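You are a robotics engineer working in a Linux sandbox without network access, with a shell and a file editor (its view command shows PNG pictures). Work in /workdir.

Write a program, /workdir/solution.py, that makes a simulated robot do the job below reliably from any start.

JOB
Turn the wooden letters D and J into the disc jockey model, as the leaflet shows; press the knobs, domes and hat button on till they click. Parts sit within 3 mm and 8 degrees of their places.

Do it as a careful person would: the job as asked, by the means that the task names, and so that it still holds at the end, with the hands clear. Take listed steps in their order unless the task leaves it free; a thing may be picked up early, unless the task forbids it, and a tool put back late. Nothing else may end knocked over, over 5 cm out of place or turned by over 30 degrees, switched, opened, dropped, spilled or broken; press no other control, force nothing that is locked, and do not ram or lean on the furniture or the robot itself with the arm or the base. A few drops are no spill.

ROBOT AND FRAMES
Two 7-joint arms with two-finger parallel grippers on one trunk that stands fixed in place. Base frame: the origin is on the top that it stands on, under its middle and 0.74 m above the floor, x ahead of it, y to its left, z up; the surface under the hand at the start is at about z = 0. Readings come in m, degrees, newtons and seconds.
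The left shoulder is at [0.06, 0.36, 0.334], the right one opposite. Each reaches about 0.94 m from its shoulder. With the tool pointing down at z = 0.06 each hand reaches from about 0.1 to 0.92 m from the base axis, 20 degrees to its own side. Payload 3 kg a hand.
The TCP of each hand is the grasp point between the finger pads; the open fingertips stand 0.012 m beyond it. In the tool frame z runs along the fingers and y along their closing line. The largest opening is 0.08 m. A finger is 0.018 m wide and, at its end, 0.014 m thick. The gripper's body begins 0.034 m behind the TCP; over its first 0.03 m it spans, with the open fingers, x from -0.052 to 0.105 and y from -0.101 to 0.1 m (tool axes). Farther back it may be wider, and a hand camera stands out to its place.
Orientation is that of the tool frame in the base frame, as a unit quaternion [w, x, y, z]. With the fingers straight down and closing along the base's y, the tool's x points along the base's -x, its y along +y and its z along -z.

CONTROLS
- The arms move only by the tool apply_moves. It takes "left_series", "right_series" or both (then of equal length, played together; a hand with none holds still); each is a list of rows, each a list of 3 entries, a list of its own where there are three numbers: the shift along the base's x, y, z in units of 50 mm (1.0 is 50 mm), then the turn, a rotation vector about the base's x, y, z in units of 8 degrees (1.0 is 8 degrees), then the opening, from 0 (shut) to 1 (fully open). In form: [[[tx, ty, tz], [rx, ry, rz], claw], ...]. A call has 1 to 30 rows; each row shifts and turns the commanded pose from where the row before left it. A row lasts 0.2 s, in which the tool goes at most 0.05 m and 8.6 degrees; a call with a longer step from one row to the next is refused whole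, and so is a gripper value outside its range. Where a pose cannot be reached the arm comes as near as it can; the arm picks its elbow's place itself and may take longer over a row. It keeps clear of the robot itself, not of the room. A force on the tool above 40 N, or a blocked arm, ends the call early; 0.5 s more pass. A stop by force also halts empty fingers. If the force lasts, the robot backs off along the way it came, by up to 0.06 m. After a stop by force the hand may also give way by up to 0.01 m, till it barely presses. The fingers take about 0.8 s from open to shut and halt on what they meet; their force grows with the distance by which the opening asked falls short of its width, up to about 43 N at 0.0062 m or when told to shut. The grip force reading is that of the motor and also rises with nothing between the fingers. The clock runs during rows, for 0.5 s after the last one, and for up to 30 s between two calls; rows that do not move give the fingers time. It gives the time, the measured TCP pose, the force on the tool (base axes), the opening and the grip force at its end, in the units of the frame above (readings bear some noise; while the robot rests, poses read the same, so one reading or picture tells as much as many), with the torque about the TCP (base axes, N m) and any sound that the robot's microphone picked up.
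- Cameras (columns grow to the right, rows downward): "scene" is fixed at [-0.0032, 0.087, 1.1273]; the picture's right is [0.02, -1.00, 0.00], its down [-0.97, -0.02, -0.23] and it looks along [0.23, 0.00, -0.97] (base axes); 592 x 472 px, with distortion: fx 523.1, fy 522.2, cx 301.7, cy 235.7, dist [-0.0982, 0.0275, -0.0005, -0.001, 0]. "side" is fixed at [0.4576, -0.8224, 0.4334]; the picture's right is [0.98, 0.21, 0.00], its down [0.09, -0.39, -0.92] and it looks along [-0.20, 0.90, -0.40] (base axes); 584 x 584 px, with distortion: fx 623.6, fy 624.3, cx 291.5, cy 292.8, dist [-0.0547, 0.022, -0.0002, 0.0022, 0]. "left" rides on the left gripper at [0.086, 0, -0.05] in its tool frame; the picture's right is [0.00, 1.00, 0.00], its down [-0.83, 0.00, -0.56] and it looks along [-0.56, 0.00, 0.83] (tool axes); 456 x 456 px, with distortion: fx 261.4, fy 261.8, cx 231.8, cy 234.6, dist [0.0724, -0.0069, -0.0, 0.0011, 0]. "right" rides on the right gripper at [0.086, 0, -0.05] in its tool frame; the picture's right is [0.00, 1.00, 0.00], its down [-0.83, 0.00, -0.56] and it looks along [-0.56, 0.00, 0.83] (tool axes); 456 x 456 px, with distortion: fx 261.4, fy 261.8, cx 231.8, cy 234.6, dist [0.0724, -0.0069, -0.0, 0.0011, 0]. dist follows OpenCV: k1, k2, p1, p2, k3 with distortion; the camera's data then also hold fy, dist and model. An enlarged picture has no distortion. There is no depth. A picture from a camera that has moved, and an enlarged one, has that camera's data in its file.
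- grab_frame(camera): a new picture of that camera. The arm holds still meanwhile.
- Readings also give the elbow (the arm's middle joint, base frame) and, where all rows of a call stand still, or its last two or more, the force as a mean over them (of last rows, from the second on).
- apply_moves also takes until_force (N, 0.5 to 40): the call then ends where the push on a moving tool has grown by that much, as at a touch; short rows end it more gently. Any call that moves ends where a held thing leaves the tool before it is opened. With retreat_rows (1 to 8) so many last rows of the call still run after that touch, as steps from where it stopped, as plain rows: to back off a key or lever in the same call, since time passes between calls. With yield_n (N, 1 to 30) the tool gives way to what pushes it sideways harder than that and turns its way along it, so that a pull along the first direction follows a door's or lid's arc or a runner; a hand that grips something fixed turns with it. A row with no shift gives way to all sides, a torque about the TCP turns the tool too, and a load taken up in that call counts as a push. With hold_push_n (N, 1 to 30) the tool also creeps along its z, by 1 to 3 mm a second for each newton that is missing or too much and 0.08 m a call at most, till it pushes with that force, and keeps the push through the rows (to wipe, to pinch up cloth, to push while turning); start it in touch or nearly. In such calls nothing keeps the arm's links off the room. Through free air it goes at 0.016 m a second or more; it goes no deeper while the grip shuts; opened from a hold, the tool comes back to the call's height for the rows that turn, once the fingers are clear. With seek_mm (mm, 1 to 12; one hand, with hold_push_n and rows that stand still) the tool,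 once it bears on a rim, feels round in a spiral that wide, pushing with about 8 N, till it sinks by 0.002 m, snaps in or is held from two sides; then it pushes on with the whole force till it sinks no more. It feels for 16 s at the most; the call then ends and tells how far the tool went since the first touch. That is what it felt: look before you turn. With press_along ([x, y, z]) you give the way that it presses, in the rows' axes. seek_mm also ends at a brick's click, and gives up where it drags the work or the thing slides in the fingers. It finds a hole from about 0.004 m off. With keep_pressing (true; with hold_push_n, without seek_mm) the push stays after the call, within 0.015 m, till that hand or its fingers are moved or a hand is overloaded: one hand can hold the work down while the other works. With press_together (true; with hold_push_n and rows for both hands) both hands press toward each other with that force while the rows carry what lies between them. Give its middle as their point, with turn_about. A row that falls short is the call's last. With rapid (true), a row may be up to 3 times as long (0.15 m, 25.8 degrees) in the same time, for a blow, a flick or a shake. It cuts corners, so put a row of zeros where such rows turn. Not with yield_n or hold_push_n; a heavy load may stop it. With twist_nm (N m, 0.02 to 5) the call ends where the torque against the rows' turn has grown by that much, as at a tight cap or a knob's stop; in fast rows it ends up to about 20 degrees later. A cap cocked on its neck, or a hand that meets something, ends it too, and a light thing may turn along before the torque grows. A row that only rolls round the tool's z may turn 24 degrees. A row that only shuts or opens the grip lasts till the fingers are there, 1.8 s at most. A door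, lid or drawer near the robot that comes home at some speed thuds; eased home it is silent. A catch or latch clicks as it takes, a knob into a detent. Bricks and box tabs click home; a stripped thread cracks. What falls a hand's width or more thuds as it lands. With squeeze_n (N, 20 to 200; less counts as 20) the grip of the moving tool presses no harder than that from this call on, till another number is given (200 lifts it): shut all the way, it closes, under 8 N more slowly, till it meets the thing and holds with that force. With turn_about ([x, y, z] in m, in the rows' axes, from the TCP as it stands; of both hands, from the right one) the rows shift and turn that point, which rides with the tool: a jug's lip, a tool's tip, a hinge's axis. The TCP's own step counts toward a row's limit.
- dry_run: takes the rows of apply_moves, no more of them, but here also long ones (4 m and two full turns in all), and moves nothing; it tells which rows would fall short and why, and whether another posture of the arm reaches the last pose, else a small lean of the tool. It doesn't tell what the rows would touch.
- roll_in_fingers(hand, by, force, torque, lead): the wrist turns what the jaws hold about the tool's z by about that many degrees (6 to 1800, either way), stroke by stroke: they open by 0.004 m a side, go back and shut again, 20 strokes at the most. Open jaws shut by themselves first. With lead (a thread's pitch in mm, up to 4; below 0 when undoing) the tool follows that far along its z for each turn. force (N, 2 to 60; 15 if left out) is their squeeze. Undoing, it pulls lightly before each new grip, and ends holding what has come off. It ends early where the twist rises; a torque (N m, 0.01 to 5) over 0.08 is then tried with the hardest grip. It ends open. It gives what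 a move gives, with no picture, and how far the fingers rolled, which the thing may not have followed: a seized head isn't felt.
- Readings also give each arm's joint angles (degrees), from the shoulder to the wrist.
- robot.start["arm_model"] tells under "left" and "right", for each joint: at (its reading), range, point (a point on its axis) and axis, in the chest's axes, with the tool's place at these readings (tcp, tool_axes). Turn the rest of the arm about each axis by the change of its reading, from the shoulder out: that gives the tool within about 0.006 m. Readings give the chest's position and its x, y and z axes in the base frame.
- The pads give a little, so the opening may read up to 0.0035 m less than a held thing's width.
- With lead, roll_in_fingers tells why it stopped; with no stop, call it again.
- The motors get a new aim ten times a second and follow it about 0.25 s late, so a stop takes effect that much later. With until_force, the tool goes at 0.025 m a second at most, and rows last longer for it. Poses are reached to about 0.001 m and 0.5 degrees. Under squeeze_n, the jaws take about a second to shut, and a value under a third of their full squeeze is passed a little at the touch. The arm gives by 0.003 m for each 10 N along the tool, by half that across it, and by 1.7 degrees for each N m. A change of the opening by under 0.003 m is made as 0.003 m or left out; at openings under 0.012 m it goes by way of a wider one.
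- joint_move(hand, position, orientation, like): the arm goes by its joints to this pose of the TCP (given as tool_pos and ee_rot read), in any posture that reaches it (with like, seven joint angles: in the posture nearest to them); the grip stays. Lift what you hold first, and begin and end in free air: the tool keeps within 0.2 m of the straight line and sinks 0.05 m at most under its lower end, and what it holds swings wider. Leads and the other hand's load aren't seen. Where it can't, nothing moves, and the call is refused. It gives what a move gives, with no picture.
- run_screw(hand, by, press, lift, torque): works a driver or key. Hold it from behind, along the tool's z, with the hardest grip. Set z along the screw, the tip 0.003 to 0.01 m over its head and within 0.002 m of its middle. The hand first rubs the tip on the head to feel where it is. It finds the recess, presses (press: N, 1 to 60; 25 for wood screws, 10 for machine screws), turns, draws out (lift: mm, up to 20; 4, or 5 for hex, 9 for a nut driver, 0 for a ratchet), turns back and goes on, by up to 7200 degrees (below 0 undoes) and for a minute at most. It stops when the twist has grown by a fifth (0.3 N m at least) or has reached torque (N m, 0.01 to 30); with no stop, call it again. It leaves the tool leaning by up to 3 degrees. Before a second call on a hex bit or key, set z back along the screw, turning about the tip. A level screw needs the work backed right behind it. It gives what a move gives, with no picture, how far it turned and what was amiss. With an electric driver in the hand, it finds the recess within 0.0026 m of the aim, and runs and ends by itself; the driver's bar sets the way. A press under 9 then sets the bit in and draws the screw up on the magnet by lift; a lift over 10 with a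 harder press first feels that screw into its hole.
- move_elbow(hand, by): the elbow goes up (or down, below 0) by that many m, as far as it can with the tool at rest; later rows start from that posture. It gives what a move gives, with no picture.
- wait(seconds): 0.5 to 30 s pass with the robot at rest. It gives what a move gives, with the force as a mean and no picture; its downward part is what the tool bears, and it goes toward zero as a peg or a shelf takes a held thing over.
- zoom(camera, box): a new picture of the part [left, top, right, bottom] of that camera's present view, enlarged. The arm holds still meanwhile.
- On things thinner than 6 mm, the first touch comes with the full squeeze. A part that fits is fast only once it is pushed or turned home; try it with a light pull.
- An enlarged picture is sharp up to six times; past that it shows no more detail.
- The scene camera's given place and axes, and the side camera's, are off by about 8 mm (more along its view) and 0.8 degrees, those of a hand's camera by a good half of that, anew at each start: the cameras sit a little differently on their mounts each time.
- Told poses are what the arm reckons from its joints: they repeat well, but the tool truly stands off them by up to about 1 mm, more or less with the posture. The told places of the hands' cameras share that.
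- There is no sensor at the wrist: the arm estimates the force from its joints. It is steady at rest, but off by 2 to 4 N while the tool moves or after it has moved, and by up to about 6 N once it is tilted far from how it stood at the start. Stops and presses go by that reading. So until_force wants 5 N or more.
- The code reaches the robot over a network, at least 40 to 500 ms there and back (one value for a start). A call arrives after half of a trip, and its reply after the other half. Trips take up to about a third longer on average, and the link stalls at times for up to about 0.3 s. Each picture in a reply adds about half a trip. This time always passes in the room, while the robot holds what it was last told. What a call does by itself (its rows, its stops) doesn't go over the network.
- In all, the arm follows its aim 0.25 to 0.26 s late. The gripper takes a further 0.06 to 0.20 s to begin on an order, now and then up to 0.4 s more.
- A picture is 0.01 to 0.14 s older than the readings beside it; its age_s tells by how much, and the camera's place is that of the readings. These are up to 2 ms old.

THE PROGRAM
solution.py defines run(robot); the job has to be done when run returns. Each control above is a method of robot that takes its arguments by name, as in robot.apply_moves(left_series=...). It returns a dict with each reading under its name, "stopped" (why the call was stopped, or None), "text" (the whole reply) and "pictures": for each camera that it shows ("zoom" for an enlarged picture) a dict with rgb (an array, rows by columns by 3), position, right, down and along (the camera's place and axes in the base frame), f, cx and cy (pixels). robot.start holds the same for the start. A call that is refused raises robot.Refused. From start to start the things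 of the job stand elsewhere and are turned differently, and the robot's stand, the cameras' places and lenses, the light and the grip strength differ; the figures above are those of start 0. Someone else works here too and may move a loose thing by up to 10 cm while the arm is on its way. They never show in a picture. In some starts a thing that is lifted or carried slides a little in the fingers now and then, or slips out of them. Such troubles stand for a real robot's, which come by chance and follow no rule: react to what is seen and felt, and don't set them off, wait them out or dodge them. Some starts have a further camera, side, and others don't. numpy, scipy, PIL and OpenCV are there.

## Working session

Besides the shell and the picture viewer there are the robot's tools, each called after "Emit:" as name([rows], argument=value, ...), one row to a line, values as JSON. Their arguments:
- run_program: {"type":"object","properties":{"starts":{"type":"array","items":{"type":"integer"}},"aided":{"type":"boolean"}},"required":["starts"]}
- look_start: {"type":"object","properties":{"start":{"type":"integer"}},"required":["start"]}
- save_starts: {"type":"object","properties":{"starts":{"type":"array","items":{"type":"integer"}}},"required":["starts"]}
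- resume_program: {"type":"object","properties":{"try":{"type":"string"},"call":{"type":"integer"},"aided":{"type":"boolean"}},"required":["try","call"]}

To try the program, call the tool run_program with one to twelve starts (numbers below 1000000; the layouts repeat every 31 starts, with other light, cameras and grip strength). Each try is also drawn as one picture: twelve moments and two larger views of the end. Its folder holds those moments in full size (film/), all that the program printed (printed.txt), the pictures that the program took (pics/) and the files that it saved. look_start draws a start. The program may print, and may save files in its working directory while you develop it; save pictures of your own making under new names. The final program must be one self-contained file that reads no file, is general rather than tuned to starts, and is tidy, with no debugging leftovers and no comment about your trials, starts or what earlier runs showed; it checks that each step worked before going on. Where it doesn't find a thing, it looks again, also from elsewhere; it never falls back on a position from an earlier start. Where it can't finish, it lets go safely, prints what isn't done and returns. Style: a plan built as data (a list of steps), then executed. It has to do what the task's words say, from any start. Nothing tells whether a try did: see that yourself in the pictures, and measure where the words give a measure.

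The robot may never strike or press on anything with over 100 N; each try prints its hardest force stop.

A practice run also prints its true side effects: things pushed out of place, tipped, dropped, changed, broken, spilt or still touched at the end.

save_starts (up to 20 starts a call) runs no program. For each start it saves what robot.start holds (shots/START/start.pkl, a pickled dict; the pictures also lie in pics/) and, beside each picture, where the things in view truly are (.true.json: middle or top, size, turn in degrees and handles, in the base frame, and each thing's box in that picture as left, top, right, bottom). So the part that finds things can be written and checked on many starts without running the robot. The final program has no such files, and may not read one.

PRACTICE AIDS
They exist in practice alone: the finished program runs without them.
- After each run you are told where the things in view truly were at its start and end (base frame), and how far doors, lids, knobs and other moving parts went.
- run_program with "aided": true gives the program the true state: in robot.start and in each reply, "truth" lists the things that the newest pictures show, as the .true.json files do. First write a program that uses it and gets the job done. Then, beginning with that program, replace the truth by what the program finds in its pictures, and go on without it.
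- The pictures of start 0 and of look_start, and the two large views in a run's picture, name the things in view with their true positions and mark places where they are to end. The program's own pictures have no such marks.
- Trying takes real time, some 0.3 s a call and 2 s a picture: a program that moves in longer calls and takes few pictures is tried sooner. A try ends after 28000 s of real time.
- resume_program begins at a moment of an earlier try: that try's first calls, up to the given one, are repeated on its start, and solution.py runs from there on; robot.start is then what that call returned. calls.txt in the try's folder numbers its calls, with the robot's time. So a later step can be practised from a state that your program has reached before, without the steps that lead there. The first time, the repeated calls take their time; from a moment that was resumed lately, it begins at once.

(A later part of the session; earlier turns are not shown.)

Emit:
run_program(starts=[101,105,106,33,34,35,40,41,45,46])

```text
start 101: the program ran to its end; ended at 2190 s after 1079 calls; force stops 0; side effects: none; picture: runs/036_start101/film.png
truly, at the start (base frame, m): model stage middle [0.319, 0.244, 0.015], turned -88.0 degrees; toy speaker middle [0.265, 0.707, 0.035], turned 70.0 degrees; desk leg middle [0.401, 0.687, 0.031], turned 129.0 degrees; toy record middle [0.197, 0.341, 0.005], turned -1.0 degrees; toy speaker middle [0.569, 0.529, 0.035], turned -124.0 degrees; desk leg middle [0.372, 0.54, 0.037], turned -90.0 degrees; toy record middle [0.411, 0.62, 0.011], turned -105.0 degrees; desk top middle [0.305, 0.552, 0.015], turned -90.0 degrees; mixer block middle [0.191, 0.633, 0.014], turned 80.0 degrees; trouser block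 middle [0.535, -0.096, 0.012], turned -85.0 degrees; shirt block middle [0.259, -0.076, 0.03], turned -89.0 degrees; reaching arm middle [0.14, -0.125, 0.006], turned 15.0 degrees; raised arm middle [0.088, 0.115, 0.008], turned -82.0 degrees; j-shaped head middle [0.189, 0.153, 0.031], turned -163.0 degrees; d-shaped hat middle [0.298, -0.029, 0.031], turned -97.0 degrees; mixer knob middle [0.431, 0.427, 0.014], turned -58.0 degrees
truly, at the end (base frame, m): model stage middle [0.32, 0.244, 0.015], turned -88.0 degrees; toy speaker middle [0.346, 0.34, 0.053], turned -88.0 degrees; desk leg middle [0.28, 0.199, 0.049], turned 99.0 degrees; toy record middle [0.277, 0.285, 0.073], turned 50.0 degrees; toy speaker middle [0.353, 0.149, 0.053], turned -88.0 degrees; desk leg middle [0.276, 0.285, 0.049], turned -135.0 degrees; toy record middle [0.28, 0.199, 0.073], turned 140.0 degrees; desk top middle [0.278, 0.242, 0.067], turned 92.0 degrees; mixer block middle [0.278, 0.242, 0.079], turned -88.0 degrees; trouser block middle [0.344, 0.245, 0.046], turned 93.0 degrees; shirt block middle [0.344, 0.245, 0.088], turned -87.0 degrees; reaching arm middle [0.32, 0.278, 0.093], turned -87.0 degrees; raised arm middle [0.346, 0.205, 0.11], turned -87.0 degrees; j-shaped head middle [0.344, 0.245, 0.134], turned -87.0 degrees; d-shaped hat middle [0.345, 0.246, 0.182], turned -87.0 degrees; toy headphones middle [0.344, 0.246, 0.164], turned 93.0 degrees
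left desk leg: a part has slipped out of the left hand
desk top: the part is not where it was
right record: a part has slipped out of the left hand
reaching arm: the left hand met something
headphones: a part has slipped out of the right hand
left dome: the model is not where it was
The disc jockey model is complete.

start 105: the program ran to its end; ended at 1614 s after 812 calls; force stops 0; side effects: none; picture: runs/036_start105/film.png
truly, at the start (base frame, m): model stage middle [0.289, 0.072, 0.015], turned -88.0 degrees; toy speaker middle [0.518, 0.431, 0.035], turned 66.0 degrees; desk leg middle [0.407, 0.36, 0.037], turned 106.0 degrees; toy record middle [0.173, 0.433, 0.011], turned 170.0 degrees; toy speaker middle [0.15, 0.178, 0.035], turned -94.0 degrees; desk leg middle [0.322, 0.39, 0.037], turned -90.0 degrees; toy record middle [0.477, 0.513, 0.005], turned -119.0 degrees; desk top middle [0.255, 0.402, 0.015], turned -90.0 degrees; mixer block middle [0.126, 0.541, 0.011], turned 5.0 degrees; trouser block middle [0.092, -0.075, 0.028], turned -34.0 degrees; shirt block middle [0.2, -0.273, 0.03], turned -1.0 degrees; reaching arm middle [0.214, -0.33, 0.01], turned 71.0 degrees; raised arm middle [0.52, -0.206, 0.008], turned -172.0 degrees; j-shaped head middle [0.289, -0.286, 0.037], turned 168.0 degrees; d-shaped hat middle [0.249, -0.164, 0.031], turned -50.0 degrees; toy headphones middle [0.391, -0.279, 0.037], turned 142.0 degrees
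truly, at the end (base frame, m): model stage middle [0.289, 0.071, 0.015], turned -88.0 degrees; toy speaker middle [0.315, 0.168, 0.053], turned -88.0 degrees; desk leg middle [0.245, 0.113, 0.049], turned 64.0 degrees; toy record middle [0.248, 0.027, 0.073], turned 143.0 degrees; toy speaker middle [0.322, -0.023, 0.053], turned -88.0 degrees; desk leg middle [0.248, 0.027, 0.049], turned -98.0 degrees; toy record middle [0.245, 0.113, 0.073], turned 51.0 degrees; desk top middle [0.247, 0.07, 0.067], turned 92.0 degrees; mixer block middle [0.247, 0.07, 0.079], turned -87.0 degrees; trouser block middle [0.313, 0.072, 0.046], turned 92.0 degrees; shirt block middle [0.313, 0.072, 0.088], turned 92.0 degrees; reaching arm middle [0.289, 0.105, 0.093], turned -88.0 degrees; raised arm middle [0.314, 0.032, 0.11], turned -88.0 degrees; j-shaped head middle [0.313, 0.072, 0.134], turned -88.0 degrees; d-shaped hat middle [0.312, 0.072, 0.182], turned -88.0 degrees; toy headphones middle [0.313, 0.072, 0.164], turned -88.0 degrees
trousers: the left hand met something
hat button: the part lies otherwise than planned for
The disc jockey model is complete.

start 106: the program ran to its end; ended at 1881 s after 1015 calls; force stops 0; side effects: none; picture: runs/036_start106/film.png
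truly, at the start (base frame, m): model stage middle [0.339, 0.122, 0.015], turned 172.0 degrees; toy speaker middle [0.486, 0.471, 0.039], turned -88.0 degrees; desk leg middle [0.46, 0.529, 0.031], turned -58.0 degrees; toy record middle [0.233, 0.364, 0.011], turned 89.0 degrees; toy speaker middle [0.529, 0.334, 0.035], turned -170.0 degrees; desk leg middle [0.386, 0.369, 0.037], turned -134.0 degrees; desk top middle [0.305, 0.402, 0.015], turned -90.0 degrees; mixer block middle [0.44, 0.394, 0.017], turned -27.0 degrees; trouser block middle [0.423, -0.016, 0.028], turned -25.0 degrees; shirt block middle [0.177, -0.28, 0.012], turned 86.0 degrees; reaching arm middle [0.27, -0.286, 0.012], turned -51.0 degrees; raised arm middle [0.332, -0.046, 0.008], turned -130.0 degrees; j-shaped head middle [0.246, -0.03, 0.031], turned 33.0 degrees; d-shaped hat middle [0.357, -0.204, 0.031], turned -94.0 degrees; toy headphones middle [0.513, -0.356, 0.011], turned -142.0 degrees; mixer knob middle [0.378, 0.556, 0.008], turned -161.0 degrees
truly, at the end (base frame, m): model stage middle [0.338, 0.125, 0.015], turned 172.0 degrees; toy speaker middle [0.429, 0.082, 0.053], turned 172.0 degrees; desk leg middle [0.301, 0.172, 0.049], turned -123.0 degrees; toy record middle [0.387, 0.16, 0.073], turned -58.0 degrees; toy speaker middle [0.239, 0.108, 0.053], turned 172.0 degrees; desk leg middle [0.387, 0.16, 0.049], turned -133.0 degrees; toy record middle [0.302, 0.172, 0.073], turned -169.0 degrees; desk top middle [0.344, 0.166, 0.067], turned -8.0 degrees; mixer block middle [0.344, 0.165, 0.079], turned -7.0 degrees; trouser block middle [0.335, 0.101, 0.046], turned -8.0 degrees; shirt block middle [0.335, 0.1, 0.088], turned -8.0 degrees; reaching arm middle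 [0.372, 0.118, 0.093], turned 172.0 degrees; raised arm middle [0.296, 0.106, 0.11], turned 172.0 degrees; j-shaped head middle [0.335, 0.101, 0.134], turned 172.0 degrees; d-shaped hat middle [0.335, 0.1, 0.182], turned -8.0 degrees; toy headphones middle [0.335, 0.1, 0.164], turned -8.0 degrees
trousers: the part does not sit as it should
left speaker: the model is not where it was
left speaker: the model is not where it was
right speaker: the model is not where it was
right speaker: the model is not where it was
The disc jockey model is complete.

start 33: the program ran to its end; ended at 1530 s after 874 calls; force stops 0; side effects: none; picture: runs/036_start33/film.png
truly, at the start (base frame, m): model stage middle [0.29, 0.08, 0.015], turned -90.0 degrees; toy speaker middle [0.422, 0.182, 0.035], turned -67.0 degrees; toy record middle [0.142, 0.153, 0.005], turned -36.0 degrees; toy speaker middle [0.501, 0.359, 0.035], turned -93.0 degrees; desk leg middle [0.315, 0.297, 0.037], turned 77.0 degrees; toy record middle [0.205, 0.568, 0.005], turned -49.0 degrees; desk top middle [0.255, 0.402, 0.015], turned -90.0 degrees; mixer block middle [0.365, 0.552, 0.011], turned -93.0 degrees; trouser block middle [0.147, -0.035, 0.028], turned -95.0 degrees; shirt block middle [0.19, -0.205, 0.03], turned -90.0 degrees; reaching arm middle [0.206, -0.285, 0.012], turned -90.0 degrees; raised arm middle [0.118, -0.096, 0.008], turned -75.0 degrees; j-shaped head middle [0.25, -0.13, 0.037], turned 45.0 degrees; d-shaped hat middle [0.298, -0.194, 0.031], turned -108.0 degrees; toy headphones middle [0.325, -0.048, 0.023], turned -179.0 degrees; mixer knob middle [0.396, 0.287, 0.014], turned 30.0 degrees
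truly, at the end (base frame, m): model stage middle [0.29, 0.08, 0.015], turned -90.0 degrees; toy speaker middle [0.32, -0.016, 0.053], turned -90.0 degrees; desk leg middle [0.248, 0.036, 0.049], turned 140.0 degrees; toy record middle [0.248, 0.122, 0.073], turned -122.0 degrees; toy speaker middle [0.32, 0.175, 0.053], turned -90.0 degrees; desk leg middle [0.248, 0.122, 0.049], turned 49.0 degrees; toy record middle [0.248, 0.036, 0.073], turned -147.0 degrees; desk top middle [0.248, 0.079, 0.067], turned 90.0 degrees; mixer block middle [0.247, 0.079, 0.079], turned 90.0 degrees; trouser block middle [0.314, 0.08, 0.046], turned -89.0 degrees; shirt block middle [0.314, 0.08, 0.088], turned 91.0 degrees; reaching arm middle [0.291, 0.114, 0.093], turned -89.0 degrees; raised arm middle [0.315, 0.04, 0.11], turned -89.0 degrees; j-shaped head middle [0.314, 0.08, 0.134], turned -89.0 degrees; d-shaped hat middle [0.314, 0.08, 0.182], turned -90.0 degrees; toy headphones middle [0.314, 0.08, 0.164], turned -90.0 degrees
desk top: the left arm finds no way there
reaching arm: the part or the model has shifted
The disc jockey model is complete.

start 34: the program ran to its end; ended at 1873 s after 1097 calls; force stops 0; side effects: none; picture: runs/036_start34/film.png
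truly, at the start (base frame, m): model stage middle [0.334, 0.035, 0.015], turned -84.0 degrees; toy speaker middle [0.54, 0.314, 0.035], turned -85.0 degrees; desk leg middle [0.332, 0.504, 0.031], turned 117.0 degrees; toy record middle [0.565, 0.38, 0.005], turned -10.0 degrees; toy speaker middle [0.309, 0.214, 0.041], turned 168.0 degrees; desk leg middle [0.362, 0.271, 0.037], turned -130.0 degrees; toy record middle [0.191, 0.137, 0.005], turned 100.0 degrees; desk top middle [0.305, 0.352, 0.015], turned -90.0 degrees; mixer block middle [0.394, 0.514, 0.011], turned 151.0 degrees; trouser block middle [0.206, -0.049, 0.028], turned -113.0 degrees; shirt block middle [0.238, -0.207, 0.03], turned 164.0 degrees; reaching arm middle [0.256, -0.335, 0.012], turned -90.0 degrees; raised arm middle [0.424, -0.244, 0.025], turned 82.0 degrees; j-shaped head middle [0.421, -0.424, 0.01], turned -12.0 degrees; d-shaped hat middle [0.355, -0.221, 0.031], turned -163.0 degrees; toy headphones middle [0.548, -0.322, 0.011], turned -165.0 degrees
truly, at the end (base frame, m): model stage middle [0.334, 0.035, 0.015], turned -84.0 degrees; toy speaker middle [0.373, -0.058, 0.053], turned -84.0 degrees; desk leg middle [0.297, -0.013, 0.049], turned 103.0 degrees; toy record middle [0.297, -0.013, 0.073], turned -120.0 degrees; toy speaker middle [0.355, 0.133, 0.053], turned -84.0 degrees; desk leg middle [0.288, 0.073, 0.049], turned 159.0 degrees; toy record middle [0.288, 0.073, 0.073], turned 102.0 degrees; desk top middle [0.292, 0.03, 0.067], turned 96.0 degrees; mixer block middle [0.292, 0.03, 0.079], turned 96.0 degrees; trouser block middle [0.358, 0.037, 0.046], turned 96.0 degrees; shirt block middle [0.358, 0.037, 0.088], turned 96.0 degrees; reaching arm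 middle [0.333, 0.069, 0.093], turned -84.0 degrees; raised arm middle [0.363, -0.003, 0.11], turned -84.0 degrees; j-shaped head middle [0.297, 0.108, 0.028], turned 89.0 degrees; d-shaped hat middle [0.203, 0.17, 0.012], turned 105.0 degrees; toy headphones middle [0.186, 0.165, 0.013], turned 105.0 degrees
front knob: the model is not where it was
right speaker: the model is not where it was
J head: there is no way to take the part
J head: there is no way to take the part
J head: there is no way to take the part
J head: there is no way to take the part
Not done: J head, D hat, headphones, hat button

start 35: the program ran to its end; ended at 2256 s after 1277 calls; force stops 0; side effects: none; picture: runs/036_start35/film.png
truly, at the start (base frame, m): model stage middle [0.288, -0.069, 0.015], turned 89.0 degrees; toy speaker middle [0.46, 0.119, 0.041], turned -174.0 degrees; desk leg middle [0.252, 0.401, 0.031], turned -105.0 degrees; toy record middle [0.651, 0.315, 0.005], turned -7.0 degrees; toy speaker middle [0.348, 0.416, 0.035], turned -34.0 degrees; desk leg middle [0.372, 0.24, 0.037], turned -90.0 degrees; toy record middle [0.444, 0.006, 0.005], turned -60.0 degrees; desk top middle [0.305, 0.252, 0.015], turned -90.0 degrees; mixer block middle [0.432, 0.237, 0.017], turned -107.0 degrees; trouser block middle [0.27, -0.271, 0.034], turned 86.0 degrees; shirt block middle [0.24, -0.355, 0.03], turned -90.0 degrees; reaching arm middle [0.255, -0.456, 0.012], turned 168.0 degrees; raised arm middle [0.076, -0.152, 0.008], turned -173.0 degrees; j-shaped head middle [0.54, -0.377, 0.031], turned 167.0 degrees; d-shaped hat middle [0.4, -0.345, 0.031], turned -5.0 degrees; toy headphones middle [0.361, -0.298, 0.017], turned -51.0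 degrees
truly, at the end (base frame, m): model stage middle [0.288, -0.069, 0.015], turned 89.0 degrees; toy speaker middle [0.256, -0.164, 0.053], turned 89.0 degrees; desk leg middle [0.331, -0.027, 0.049], turned -26.0 degrees; toy record middle [0.33, -0.027, 0.073], turned -55.0 degrees; toy speaker middle [0.26, 0.028, 0.053], turned 89.0 degrees; desk leg middle [0.329, -0.113, 0.049], turned -60.0 degrees; toy record middle [0.329, -0.113, 0.073], turned 103.0 degrees; desk top middle [0.33, -0.07, 0.067], turned -91.0 degrees; mixer block middle [0.33, -0.07, 0.079], turned -91.0 degrees; trouser block middle [0.263, -0.068, 0.046], turned 88.0 degrees; shirt block middle [0.263, -0.069, 0.088], turned -92.0 degrees; reaching arm middle [0.299, -0.097, 0.025], turned -27.0 degrees; raised arm middle [0.265, -0.029, 0.11], turned 88.0 degrees; j-shaped head middle [0.263, -0.069, 0.134], turned 85.0 degrees; d-shaped hat middle [0.263, -0.068, 0.182], turned -97.0 degrees; toy headphones middle [0.263, -0.068, 0.164], turned -97.0 degrees
rear knob: a part has slipped out of the right hand
reaching arm: the right hand met something
reaching arm: the right arm finds no way there
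reaching arm: the right arm finds no way there
reaching arm: the right arm finds no way there
reaching arm: the right arm finds no way there
reaching arm: the right arm finds no way there
reaching arm: the right arm finds no way there
reaching arm: the right arm finds no way there
reaching arm: the right arm finds no way there
reaching arm: the right arm finds no way there
reaching arm: the right arm finds no way there
reaching arm: the right arm finds no way there
reaching arm: the right arm finds no way there
reaching arm: the right arm finds no way there
reaching arm: the right arm finds no way there
reaching arm: the right arm finds no way there
raised arm: the right arm finds no way there
reaching arm: the model is not where it was
reaching arm: the part does not sit as it should
reaching arm: there is no way to take the part
reaching arm: there is no way to take the part
Not done: reaching arm

start 40: the program ran to its end; ended at 1398 s after 881 calls; force stops 0; side effects: none; picture: runs/036_start40/film.png
truly, at the start (base frame, m): model stage middle [0.34, -0.17, 0.015], turned -90.0 degrees; toy speaker middle [0.458, 0.111, 0.041], turned 46.0 degrees; desk leg middle [0.28, 0.03, 0.037], turned -13.0 degrees; toy record middle [0.215, -0.005, 0.011], turned -32.0 degrees; toy speaker middle [0.44, 0.324, 0.035], turned 68.0 degrees; desk leg middle [0.33, 0.043, 0.037], turned -61.0 degrees; toy record middle [0.235, 0.127, 0.011], turned -90.0 degrees; desk top middle [0.305, 0.152, 0.015], turned -90.0 degrees; mixer block middle [0.209, 0.276, 0.011], turned 95.0 degrees; trouser block middle [0.22, -0.173, 0.028], turned -78.0 degrees; shirt block middle [0.236, -0.408, 0.03], turned 134.0 degrees; reaching arm middle [0.259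, -0.556, 0.012], turned 13.0 degrees; raised arm middle [0.181, -0.06, 0.008], turned -131.0 degrees; j-shaped head middle [0.564, -0.497, 0.031], turned -129.0 degrees; d-shaped hat middle [0.373, -0.471, 0.031], turned 75.0 degrees; toy headphones middle [0.432, -0.521, 0.04], turned 176.0 degrees
truly, at the end (base frame, m): model stage middle [0.34, -0.169, 0.015], turned -90.0 degrees; toy speaker middle [0.37, -0.074, 0.053], turned -90.0 degrees; desk leg middle [0.298, -0.213, 0.049], turned -45.0 degrees; toy record middle [0.298, -0.127, 0.073], turned 21.0 degrees; toy speaker middle [0.37, -0.266, 0.053], turned -90.0 degrees; desk leg middle [0.298, -0.127, 0.049], turned -102.0 degrees; toy record middle [0.298, -0.213, 0.073], turned 45.0 degrees; desk top middle [0.298, -0.17, 0.067], turned -90.0 degrees; mixer block middle [0.297, -0.17, 0.079], turned -89.0 degrees; trouser block middle [0.364, -0.17, 0.046], turned 90.0 degrees; shirt block middle [0.364, -0.169, 0.088], turned 90.0 degrees; reaching arm middle [0.341, -0.135, 0.093], turned -90.0 degrees; raised arm middle [0.364, -0.209, 0.11], turned -90.0 degrees; j-shaped head middle [0.364, -0.169, 0.134], turned -89.0 degrees; d-shaped hat middle [0.364, -0.169, 0.182], turned 91.0 degrees; toy headphones middle [0.364, -0.169, 0.164], turned 91.0 degrees
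shirt: the left arm finds no way there
headphones: a part has slipped out of the right hand
right speaker: the model is not where it was
right dome: a part has slipped out of the left hand
right dome: the part or the model has shifted
The disc jockey model is complete.

start 41: the program ran to its end; ended at 1026 s after 724 calls; force stops 0; side effects: none; picture: runs/036_start41/film.png
truly, at the start (base frame, m): model stage middle [0.341, 0.005, 0.015], turned 180.0 degrees; toy speaker middle [0.489, 0.378, 0.039], turned -156.0 degrees; desk leg middle [0.338, 0.495, 0.031], turned -90.0 degrees; toy record middle [0.235, 0.349, 0.011], turned 138.0 degrees; toy speaker middle [0.44, 0.225, 0.041], turned -90.0 degrees; desk leg middle [0.361, 0.372, 0.037], turned -27.0 degrees; toy record middle [0.431, 0.289, 0.011], turned 25.0 degrees; desk top middle [0.305, 0.352, 0.015], turned -90.0 degrees; mixer block middle [0.225, 0.487, 0.011], turned -170.0 degrees; trouser block middle [0.256, 0.134, 0.028], turned -8.0 degrees; shirt block middle [0.248, -0.24, 0.03], turned -94.0 degrees; reaching arm middle [0.27, -0.351, 0.012], turned 115.0 degrees; raised arm middle [0.3, -0.094, 0.018], turned 155.0 degrees; j-shaped head middle [0.138, -0.112, 0.031], turned 58.0 degrees; d-shaped hat middle [0.339, -0.263, 0.031], turned 174.0 degrees; toy headphones middle [0.419, -0.188, 0.017], turned -32.0 degrees
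truly, at the end (base frame, m): model stage middle [0.341, 0.005, 0.015], turned 180.0 degrees; toy speaker middle [0.437, -0.025, 0.053], turned -180.0 degrees; desk leg middle [0.298, 0.047, 0.049], turned -167.0 degrees; toy record middle [0.298, 0.047, 0.073], turned 172.0 degrees; toy speaker middle [0.245, -0.025, 0.053], turned 180.0 degrees; desk leg middle [0.384, 0.047, 0.049], turned -71.0 degrees; toy record middle [0.384, 0.047, 0.073], turned -75.0 degrees; desk top middle [0.341, 0.047, 0.067], turned 0.0 degrees; mixer block middle [0.34, 0.047, 0.079], turned 180.0 degrees; trouser block middle [0.341, -0.019, 0.046], turned 0.0 degrees; shirt block middle [0.341, -0.019, 0.088], turned 180.0 degrees; reaching arm middle [0.375, 0.003, 0.093], turned 180.0 degrees; raised arm middle [0.301, -0.018, 0.11], turned 180.0 degrees; j-shaped head middle [0.341, -0.019, 0.134], turned 180.0 degrees; d-shaped hat middle [0.341, -0.019, 0.182], turned 0.0 degrees; toy headphones middle [0.341, -0.019, 0.164], turned 0.0 degrees
right speaker: the model is not where it was
The disc jockey model is complete.

start 45: the program did not end by itself; ended at 21606 s after 10418 calls; force stops 1, the hardest at 40 N; side effects: none; picture: runs/036_start45/film.png
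truly, at the start (base frame, m): model stage middle [0.34, 0.13, 0.015], turned -90.0 degrees; toy speaker middle [0.465, 0.521, 0.041], turned 48.0 degrees; desk leg middle [0.432, 0.301, 0.037], turned 9.0 degrees; toy record middle [0.147, 0.564, 0.005], turned -74.0 degrees; toy speaker middle [0.462, 0.223, 0.035], turned -3.0 degrees; desk leg middle [0.388, 0.434, 0.037], turned 59.0 degrees; toy record middle [0.463, 0.363, 0.011], turned -76.0 degrees; desk top middle [0.303, 0.452, 0.015], turned -89.0 degrees; mixer block middle [0.397, 0.599, 0.011], turned 14.0 degrees; trouser block middle [0.474, 0.009, 0.012], turned -3.0 degrees; shirt block middle [0.266, -0.143, 0.03], turned -89.0 degrees; reaching arm middle [0.253, -0.223, 0.012], turned -91.0 degrees; raised arm middle [0.449, -0.079, 0.025], turned 150.0 degrees; j-shaped head middle [0.371, -0.056, 0.037], turned -19.0 degrees; d-shaped hat middle [0.366, -0.137, 0.031], turned 124.0 degrees; toy headphones middle [0.486, -0.171, 0.039], turned -23.0 degrees
truly, at the end (base frame, m): model stage middle [0.357, 0.408, 0.015], turned -79.0 degrees; toy speaker middle [0.464, 0.213, 0.053], turned -30.0 degrees; desk leg middle [0.476, 0.082, 0.012], turned -21.0 degrees; toy record middle [0.269, 0.536, 0.017], turned 122.0 degrees; toy speaker middle [0.369, 0.508, 0.053], turned -80.0 degrees; desk leg middle [0.257, 0.39, 0.032], turned 40.0 degrees; toy record middle [0.252, -0.309, 0.005], turned -173.0 degrees; desk top middle [0.302, 0.396, 0.041], turned -173.0 degrees; mixer block middle [0.334, 0.278, 0.034], turned -136.0 degrees; trouser block middle [0.381, 0.412, 0.046], turned 100.0 degrees; shirt block middle [0.381, 0.412, 0.088], turned 100.0 degrees; reaching arm middle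 [0.353, 0.442, 0.093], turned -80.0 degrees; raised arm middle [0.553, 0.295, 0.018], turned -175.0 degrees; j-shaped head middle [0.381, 0.412, 0.134], turned -80.0 degrees; d-shaped hat middle [0.542, 0.338, 0.015], turned 139.0 degrees; toy headphones middle [0.636, -0.136, 0.011], turned -63.0 degrees
k leg: the left hand met something
left desk leg: the left hand met something
right desk leg: the left hand met something
right desk leg: the right hand met something
right desk leg: the left hand met something
right desk leg: the right hand met something
right desk leg: the left hand met something
right desk leg: the right hand met something
right desk leg: the left hand met something
right desk leg: the left hand met something
right desk leg: the left hand met something
right desk leg: the right hand met something
right desk leg: the right hand met something
right desk leg: the right hand met something
right desk leg: the left hand met something
right desk leg: the left hand met something
right desk leg: the right hand met something
trousers: the left hand met something
trousers: the left hand met something
trousers: the part does not go home
trousers: the part does not sit as it should
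shirt: the left hand met something
shirt: the left hand met something
shirt: the left arm was stopped on its way: stopped (left hand): the force on the tool passed its limit at 40 N (the readings are from after the stop); the commanded pose is now the measured one
D hat: the part is not where it was
D hat: there is no way to take the part
D hat: there is no way to take the part
D hat: there is no way to take the part
right speaker: the model is not where it was
right speaker: a part has slipped out of the left hand
right speaker: the model is not where it was
right speaker: the model is not where it was
right speaker: the model is not where it was
right speaker: the model is not where it was
right speaker: a part has slipped out of the right hand
right speaker: the model is not where it was
right speaker: the model is not where it was
right speaker: a part has slipped out of the right hand
right speaker: a part has slipped out of the right hand
right speaker: the model is not where it was
left desk leg: the right hand met something
left desk leg: the left hand met something
left desk leg: the left hand met something
left desk leg: the right hand met something
left desk leg: the left hand met something
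left desk leg: index 504 is out of bounds for axis 1 with size 500
left desk leg: the right hand met something
left desk leg: the right hand met something
right desk leg: the left hand met something
right desk leg: the right hand met something
right desk leg: the right hand met something
right desk leg: the left hand met something
right desk leg: the left hand met something

start 46: the program ran to its end; ended at 2807 s after 1609 calls; force stops 0; side effects: none; picture: runs/036_start46/film.png
truly, at the start (base frame, m): model stage middle [0.353, 0.233, 0.015], turned -93.0 degrees; toy speaker middle [0.505, 0.66, 0.035], turned 23.0 degrees; desk leg middle [0.223, 0.349, 0.031], turned 90.0 degrees; toy record middle [0.387, 0.728, 0.005], turned 124.0 degrees; toy speaker middle [0.363, 0.416, 0.041], turned -57.0 degrees; desk leg middle [0.284, 0.453, 0.037], turned -23.0 degrees; toy record middle [0.461, 0.581, 0.011], turned 156.0 degrees; desk top middle [0.305, 0.552, 0.015], turned -90.0 degrees; mixer block middle [0.291, 0.658, 0.011], turned -66.0 degrees; trouser block middle [0.186, 0.103, 0.028], turned -118.0 degrees; shirt block middle [0.23, -0.042, 0.03], turned -10.0 degrees; reaching arm middle [0.24, -0.128, 0.012], turned -49.0 degrees; raised arm middle [0.241, 0.141, 0.008], turned 102.0 degrees; j-shaped head middle [0.432, 0.032, 0.037], turned -90.0 degrees; d-shaped hat middle [0.359, 0.003, 0.031], turned -10.0 degrees; toy headphones middle [0.437, -0.124, 0.04], turned -136.0 degrees
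truly, at the end (base frame, m): model stage middle [0.353, 0.231, 0.015], turned -94.0 degrees; toy speaker middle [0.389, 0.325, 0.053], turned -94.0 degrees; desk leg middle [0.314, 0.277, 0.049], turned 51.0 degrees; toy record middle [0.314, 0.277, 0.073], turned -128.0 degrees; toy speaker middle [0.377, 0.134, 0.053], turned -94.0 degrees; desk leg middle [0.308, 0.191, 0.049], turned -97.0 degrees; toy record middle [0.308, 0.192, 0.073], turned 135.0 degrees; desk top middle [0.311, 0.235, 0.067], turned 86.0 degrees; mixer block middle [0.311, 0.235, 0.079], turned 86.0 degrees; trouser block middle [0.377, 0.23, 0.046], turned 86.0 degrees; shirt block middle [0.377, 0.23, 0.088], turned -94.0 degrees; reaching arm middle [0.357, 0.266, 0.093], turned -94.0 degrees; raised arm middle [0.375, 0.191, 0.11], turned -94.0 degrees; j-shaped head middle [0.378, 0.231, 0.134], turned -94.0 degrees; d-shaped hat middle [0.378, 0.231, 0.182], turned 87.0 degrees; toy headphones middle [0.378, 0.231, 0.164], turned -93.0 degrees
finding the things: index 560 is out of bounds for axis 1 with size 500
desk top: the left arm finds no way there
right record: the left arm finds no way there
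right record: the left arm finds no way there
right record: the part does not go home
mixer: the left arm finds no way there
front knob: the model is not where it was
reaching arm: the part does not sit as it should
shirt: the model is not where it was
reaching arm: the part is not where it was
The disc jockey model is complete.
```

```bash
cd /workdir; sort -n tmp/mem.txt | tail -1; grep -h END runs/036_*/log.txt; tail -1 runs/036_start45/log.txt | cut -c1-100; F='s/^\[ *\([0-9]*\)|[ 0-9]*|[ 0-9]*|/[\1|/'; grep -E "^\[.*\] (==|TROUBLE|take|nudge|review|END|   stopped|   model|   stage)" runs/036_start45/log.txt | cut -c1-170 | sed "$F" | head -70
```

```text
2039
[2190|3015| 478|1076] END [] rss 242
[1614|2314| 320|809] END [] rss 231
[1881|2714| 387|1009] END [] rss 229
[1530|2415| 403|860] END [] rss 245
[1873|3045| 650|1090] END ['J head', 'D hat', 'headphones', 'hat button'] rss 248
[2256|3396| 666|1119] END ['reaching arm'] rss 318
[1398|2121| 322|867] END [] rss 237
[1026|1553| 185|724] END [] rss 224
[2807|3741| 564|1516] END [] rss 246
[21606|27972|8765|10311]    examine MIXER(372,-390,45.8)y123^145 views 12 share 0.16 colour 0.09 riv
[41|61]    stage STAGE(342,122,14.5)y90 share 0.70
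[165|104] == left desk leg 0
[165|104] take LEG(388,433,37.2)y120 left cost 0.70 w 24 lean 15 15 
[210|129] == right desk leg 0
[210|129] take LEG(432,300,36.8)y-57 left cost 0.76 w 24 lean 0 0 
[237|154] == desk top 0
[237|154] take DESK(303,451,14.0)y-89 left cost 2.72 w 54 lean 30 30 
[274|180] == left record 0
[274|180] take RECORD(463,362,10.8)y-57 right cost 1.91 w 42 lean 15 15 
[316|210] == right record 0
[316|210] take RECORD(147,564,3.4)y111 left cost 2.50 w 42 lean 30 30 
[354|240] == mixer 0
[354|240] take MIXER(397,599,10.9)y14 left cost 3.22 w 48 lean 15 15 
[398|271] == rear knob 0
[398|271] take KNOB(229,23,7.3)y-55 left cost 0.95 w 14 lean 0 0 
[451|301] == rear knob 1
[466|313] == front knob 0
[466|313] take KNOB(228,565,5.9)y120 left cost 1.37 w 14 lean 15 15 
[494|338] == trousers 0
[494|338] take TROUSER(474,8,12.3)y177^90 right cost 5.36 w 56 lean 0 0 aside
[565|362] == trousers 1
[565|362] review [ 0.58  -0.304  0.   ]
[576|368] take TROUSER(579,-304,11.3)y-1^90 right cost 1.82 w 38 lean 45 45 
[626|399] == shirt 0
[626|399] take SHIRT(265,-144,30.8)y-89 right cost 1.23 w 72 lean 15 15 
[660|425] == reaching arm 0
[660|425] take REACHIN(252,-224,12.6)y-90 left cost 2.15 w 10 lean 0 0 
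[691|441]    stopped left stopped in row 4 (left hand): the held thing left the tool; the commanded pose is now the measured one [ 0.258 -0.221  0.064] [-0.5 -
[691|441] TROUBLE reaching arm Setback('a part has slipped out of the left hand') 
[691|441] == reaching arm 1
[692|442] review [ 0.258 -0.221  0.   ]
[709|452] take REACHIN(252,-225,13.7)y-92 left cost 1.92 w 10 lean 0 0 
[741|474] TROUBLE reaching arm Setback('the model is not where it was') 
[741|474] == reaching arm 2
[741|474] review [0.343 0.166 0.   ]
[748|477]    stopped left stopped (left hand): the held thing left the tool; the commanded pose is now the measured one [0.324 0.139 0.233] [-0.6 -0.7  4.3] [-
[748|477] TROUBLE reaching arm Setback('a part has slipped out of the left hand') 
[748|477] == reaching arm 3
[748|477] review [0.324 0.139 0.   ]
[760|483]    model [ 0.3   0.55 -0.07] mm [-0.   0.  -0.9] deg share 0.15 of 5706
[773|489]    stage STAGE(333,197,14.5)y142 share 0.18
[773|489]    stage STAGE(396,211,14.5)y60 share 0.22
[773|489]    stage STAGE(343,129,14.5)y54 share 0.19
[773|489]    stage STAGE(402,159,14.5)y22 share 0.23
[946|569] review table ['LEG', 'LEG', 'DESK', 'RECORD', 'RECORD', 'MIXER', 'KNOB', 'KNOB', 'TROUSERS', 'SHIRT', 'REACHING_ARM', 'SPEAKER']
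[974|610]    model [-0.14  0.41  0.01] mm [0. 0. 0.] deg share 0.17 of 2614
[987|618]    stage STAGE(325,234,14.5)y132 share 0.34
[987|618]    stage STAGE(332,181,14.5)y152 share 0.37
[987|618]    stage STAGE(310,570,14.5)y12 share 0.55
[987|618]    stage STAGE(497,70,14.5)y132 share 0.34
[1308|700] == left desk leg 1
[1308|700] nudge RECORD(344,492,22.3)y139^178 left cost 0.93 w -8 lean 15 [ 12. -20.   0.]
[1356|713] == left desk leg 2
[1356|713] review [0.355 0.472 0.   ]
[1368|719]    model [-1.97 -0.14  0.32] mm [ 0.  -0.   0.8] deg share 0.25 of 1614
[1378|725]    stage STAGE(361,418,14.5)y100 share 0.72
[1386|729] review table ['LEG', 'MIXER', 'KNOB', 'KNOB', 'RAISED_ARM']
[1422|772]    model [ 0.41  0.41 -0.74] mm [-0. -0.  0.] deg share 0.55 of 2681
[1546|807] nudge RECORD(354,474,22.1)y138^179 left cost 1.07 w 72 lean 0 [-33.  19.   0.]
[1596|821] == left desk leg 3
[1596|821] review [0.321 0.494 0.   ]
[1606|827]    model [-0.01 -0.1   0.05] mm [-0.  -0.   0.2] deg share 0.70 of 1330
[1615|831] review table ['LEG', 'MIXER', 'KNOB', 'KNOB', 'RAISED_ARM']
[1642|873]    model [ 0.22 -0.12 -0.09] mm [ 0.  -0.  -0.1] deg share 0.61 of 2399
[1760|908] nudge RECORD(325,491,22.0)y75^180 left cost 0.64 w -8 lean 15 [-33.  19.   0.]
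[1791|920] == left desk leg 4
[1791|920] review [0.292 0.511 0.   ]
[1800|926]    model [-0.56  0.67  0.63] mm [ 0.  0. -0.] deg share 0.65 of 1289
[1822|935] review table ['LEG', 'MIXER', 'KNOB', 'KNOB', 'RAISED_ARM']
[1855|978]    model [ 0.21 -0.31 -0.07] mm [ 0. -0. -0.] deg share 0.54 of 2489
```

View /workdir/runs/036_start45/film.png

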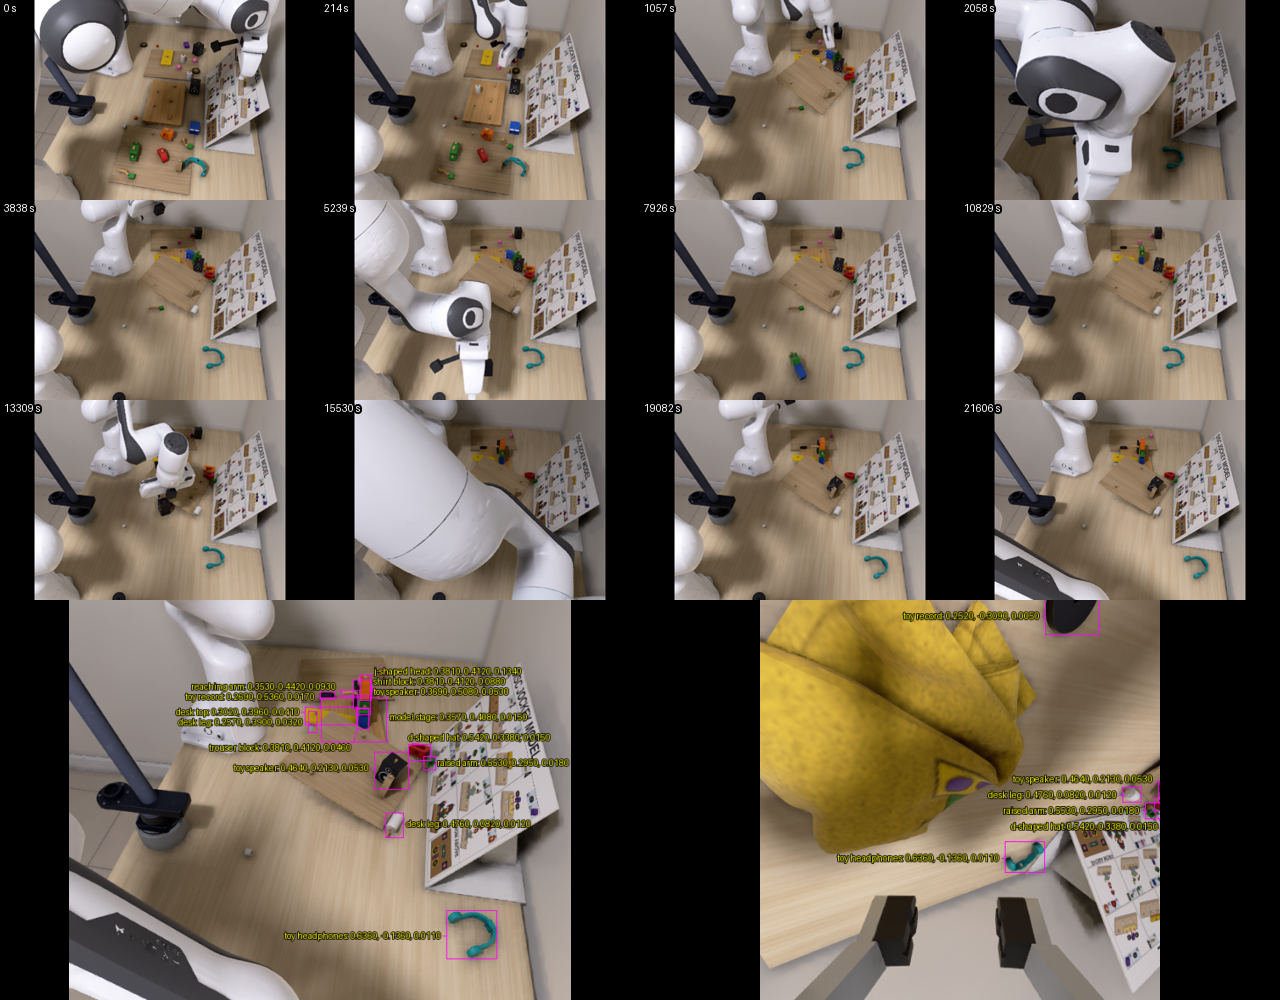

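```bash
cd /workdir && wc -l src/*.py && cat src/90_run.py && ls runs | tail -15
```

```text
   115 src/10_geometry.py
    50 src/15_colours.py
   168 src/20_shapes.py
   200 src/25_kit.py
   124 src/30_arm.py
   182 src/35_space.py
   211 src/40_edges.py
    90 src/45_fit.py
    87 src/55_room.py
    85 src/57_hull.py
   162 src/58_search.py
   301 src/60_hand.py
   250 src/65_reach.py
   408 src/70_cell.py
    41 src/75_plan.py
   292 src/78_moves.py
   226 src/80_work.py
   129 src/90_run.py
  3121 total


# ----------------------------------------------------------------------------
# Carrying out the plan
# ----------------------------------------------------------------------------

ATTEMPTS = (16, 24)  # for each step, in the first pass over the plan and by the end of the second


def prepare(cell):
    """Finds the table, how the hands' cameras sit, the stage and the parts."""
    if not cell.hands[-1].calibrated:
        cell.first_look()
        for hand in cell.hands:
            hand.calibrate()
    views = cell.survey()
    cell.find_furniture(views)
    if not cell.model:
        raise NoWay('the stage was not found')
    cell.identify(views, cell.table_middle, TABLE[1] / 2)
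    if cell.missing():
        cell.review_table()


def clear_up(cell):
    """Brings the hands into free air, and looks again wherever something has gone wrong."""
    for hand in cell.hands:
        hand.back_out()
    if not cell.model:
        prepare(cell)
    while cell.doubts:
        cell.review(cell.doubts.pop())


def deliver(cell, hand, step):
    """Fits a hand's load in its place if that can be done as it is held; else puts it down."""
    lane = None
    if step and hand.load.kind is step.kind and hand.misfits < 2 and not hand.load_in_doubt:
        lane = lane_to(hand, final_target(cell, step))
    if lane:
        fit_on(cell, hand, step, lane)
    else:
        set_down(cell, hand, lane_aside(hand))


def carry_out(cell, move, step):
    """Pushes a part, or takes it and leaves it at its target."""
    if move.lanes[0].slide.any():
        nudge(cell, move)
        return
    take(cell, move)
    if not move.target.final and move.part.kind is step.kind:
        cell.stops[step] += 1
    lane = not move.target.final and not move.hand.load_in_doubt and lane_to(move.hand, move.target)
    if lane:
        set_down(cell, move.hand, lane)
    else:
        deliver(cell, move.hand, step)


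def advance(cell, step):
    """Does the next thing that a step calls for. A part that has fallen on the stage is taken before its twin."""
    holding, parts = [hand for hand in cell.hands if hand.load], [part for part in cell.loose if part.kind is step.kind]
    if holding:
        deliver(cell, holding[0], step)
    elif cell.placed(step):
        press_home(cell, step)
    elif parts:
        fallen = [part for part in parts if cell.floor_under(part.centre) > 10 * MM]
        carry_out(cell, plan_rescue(cell, step) or plan_fetch(cell, step, fallen or parts), step)
    else:
        cell.review_table()


def attempt(cell, name, action, *arguments):
    """Tries an action; notes what went wrong, if anything, so that the next attempt goes another way."""
    try:
        clear_up(cell)
        action(cell, *arguments)
        return True
    except Exception as trouble:
        say('TROUBLE', name, repr(trouble), '' if isinstance(trouble, Setback) else traceback.format_exc())  #D
        print(f'{name}: {trouble}')
        cell.note_setback(look_again=not isinstance(trouble, NoWay))
        return False


def work_on(cell, step):
    """Advances a step, unless a new look has shown that it is done or that an earlier one isn't."""
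    if step is cell.next_step():
        advance(cell, step)


def assemble(cell):
    """Works through the plan, always on the first step that is open; looks the model over at the end."""
    for cell.patience in ATTEMPTS:
        for _ in range(3):
            while step := cell.next_step():
                say('==', step.name, cell.attempts[step])  #D
                attempt(cell, step.name, work_on, step)
                cell.attempts[step] += 1
                if cell.done(step):
                    cell.forget_setbacks()
                    checkpoint(cell, 's%d' % PLAN.index(step))  #D
            if attempt(cell, 'inspection', Cell.inspect) and not cell.next_step():
                break
        if all(map(cell.done, PLAN)):
            return


def finish(cell):
    """Puts down what is still held, and takes the hands out of the way."""
    for hand in cell.hands:
        if hand.load:
            deliver(cell, hand, None)
    for hand in cell.hands:
        hand.park()


def run(robot):
    cell = resumed(robot) or Cell(robot)  #D
    cell = Cell(robot)  #F
    if any(attempt(cell, 'finding the things', clear_up) for _ in range(4)):
        checkpoint(cell, 'stock')  #D
        assemble(cell)
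        any(attempt(cell, 'finishing', finish) for _ in range(4))
    undone = [step.name for step in PLAN if not cell.done(step)]
    print('Not done: ' + ', '.join(undone) if undone else 'The disc jockey model is complete.')
    say('END', undone, 'rss', __import__('resource').getrusage(0).ru_maxrss // 1024)  #D
033_start59
033_start62
033_start70
034_start0
035_start0
036_start101
036_start105
036_start106
036_start33
036_start34
036_start35
036_start40
036_start41
036_start45
036_start46
```

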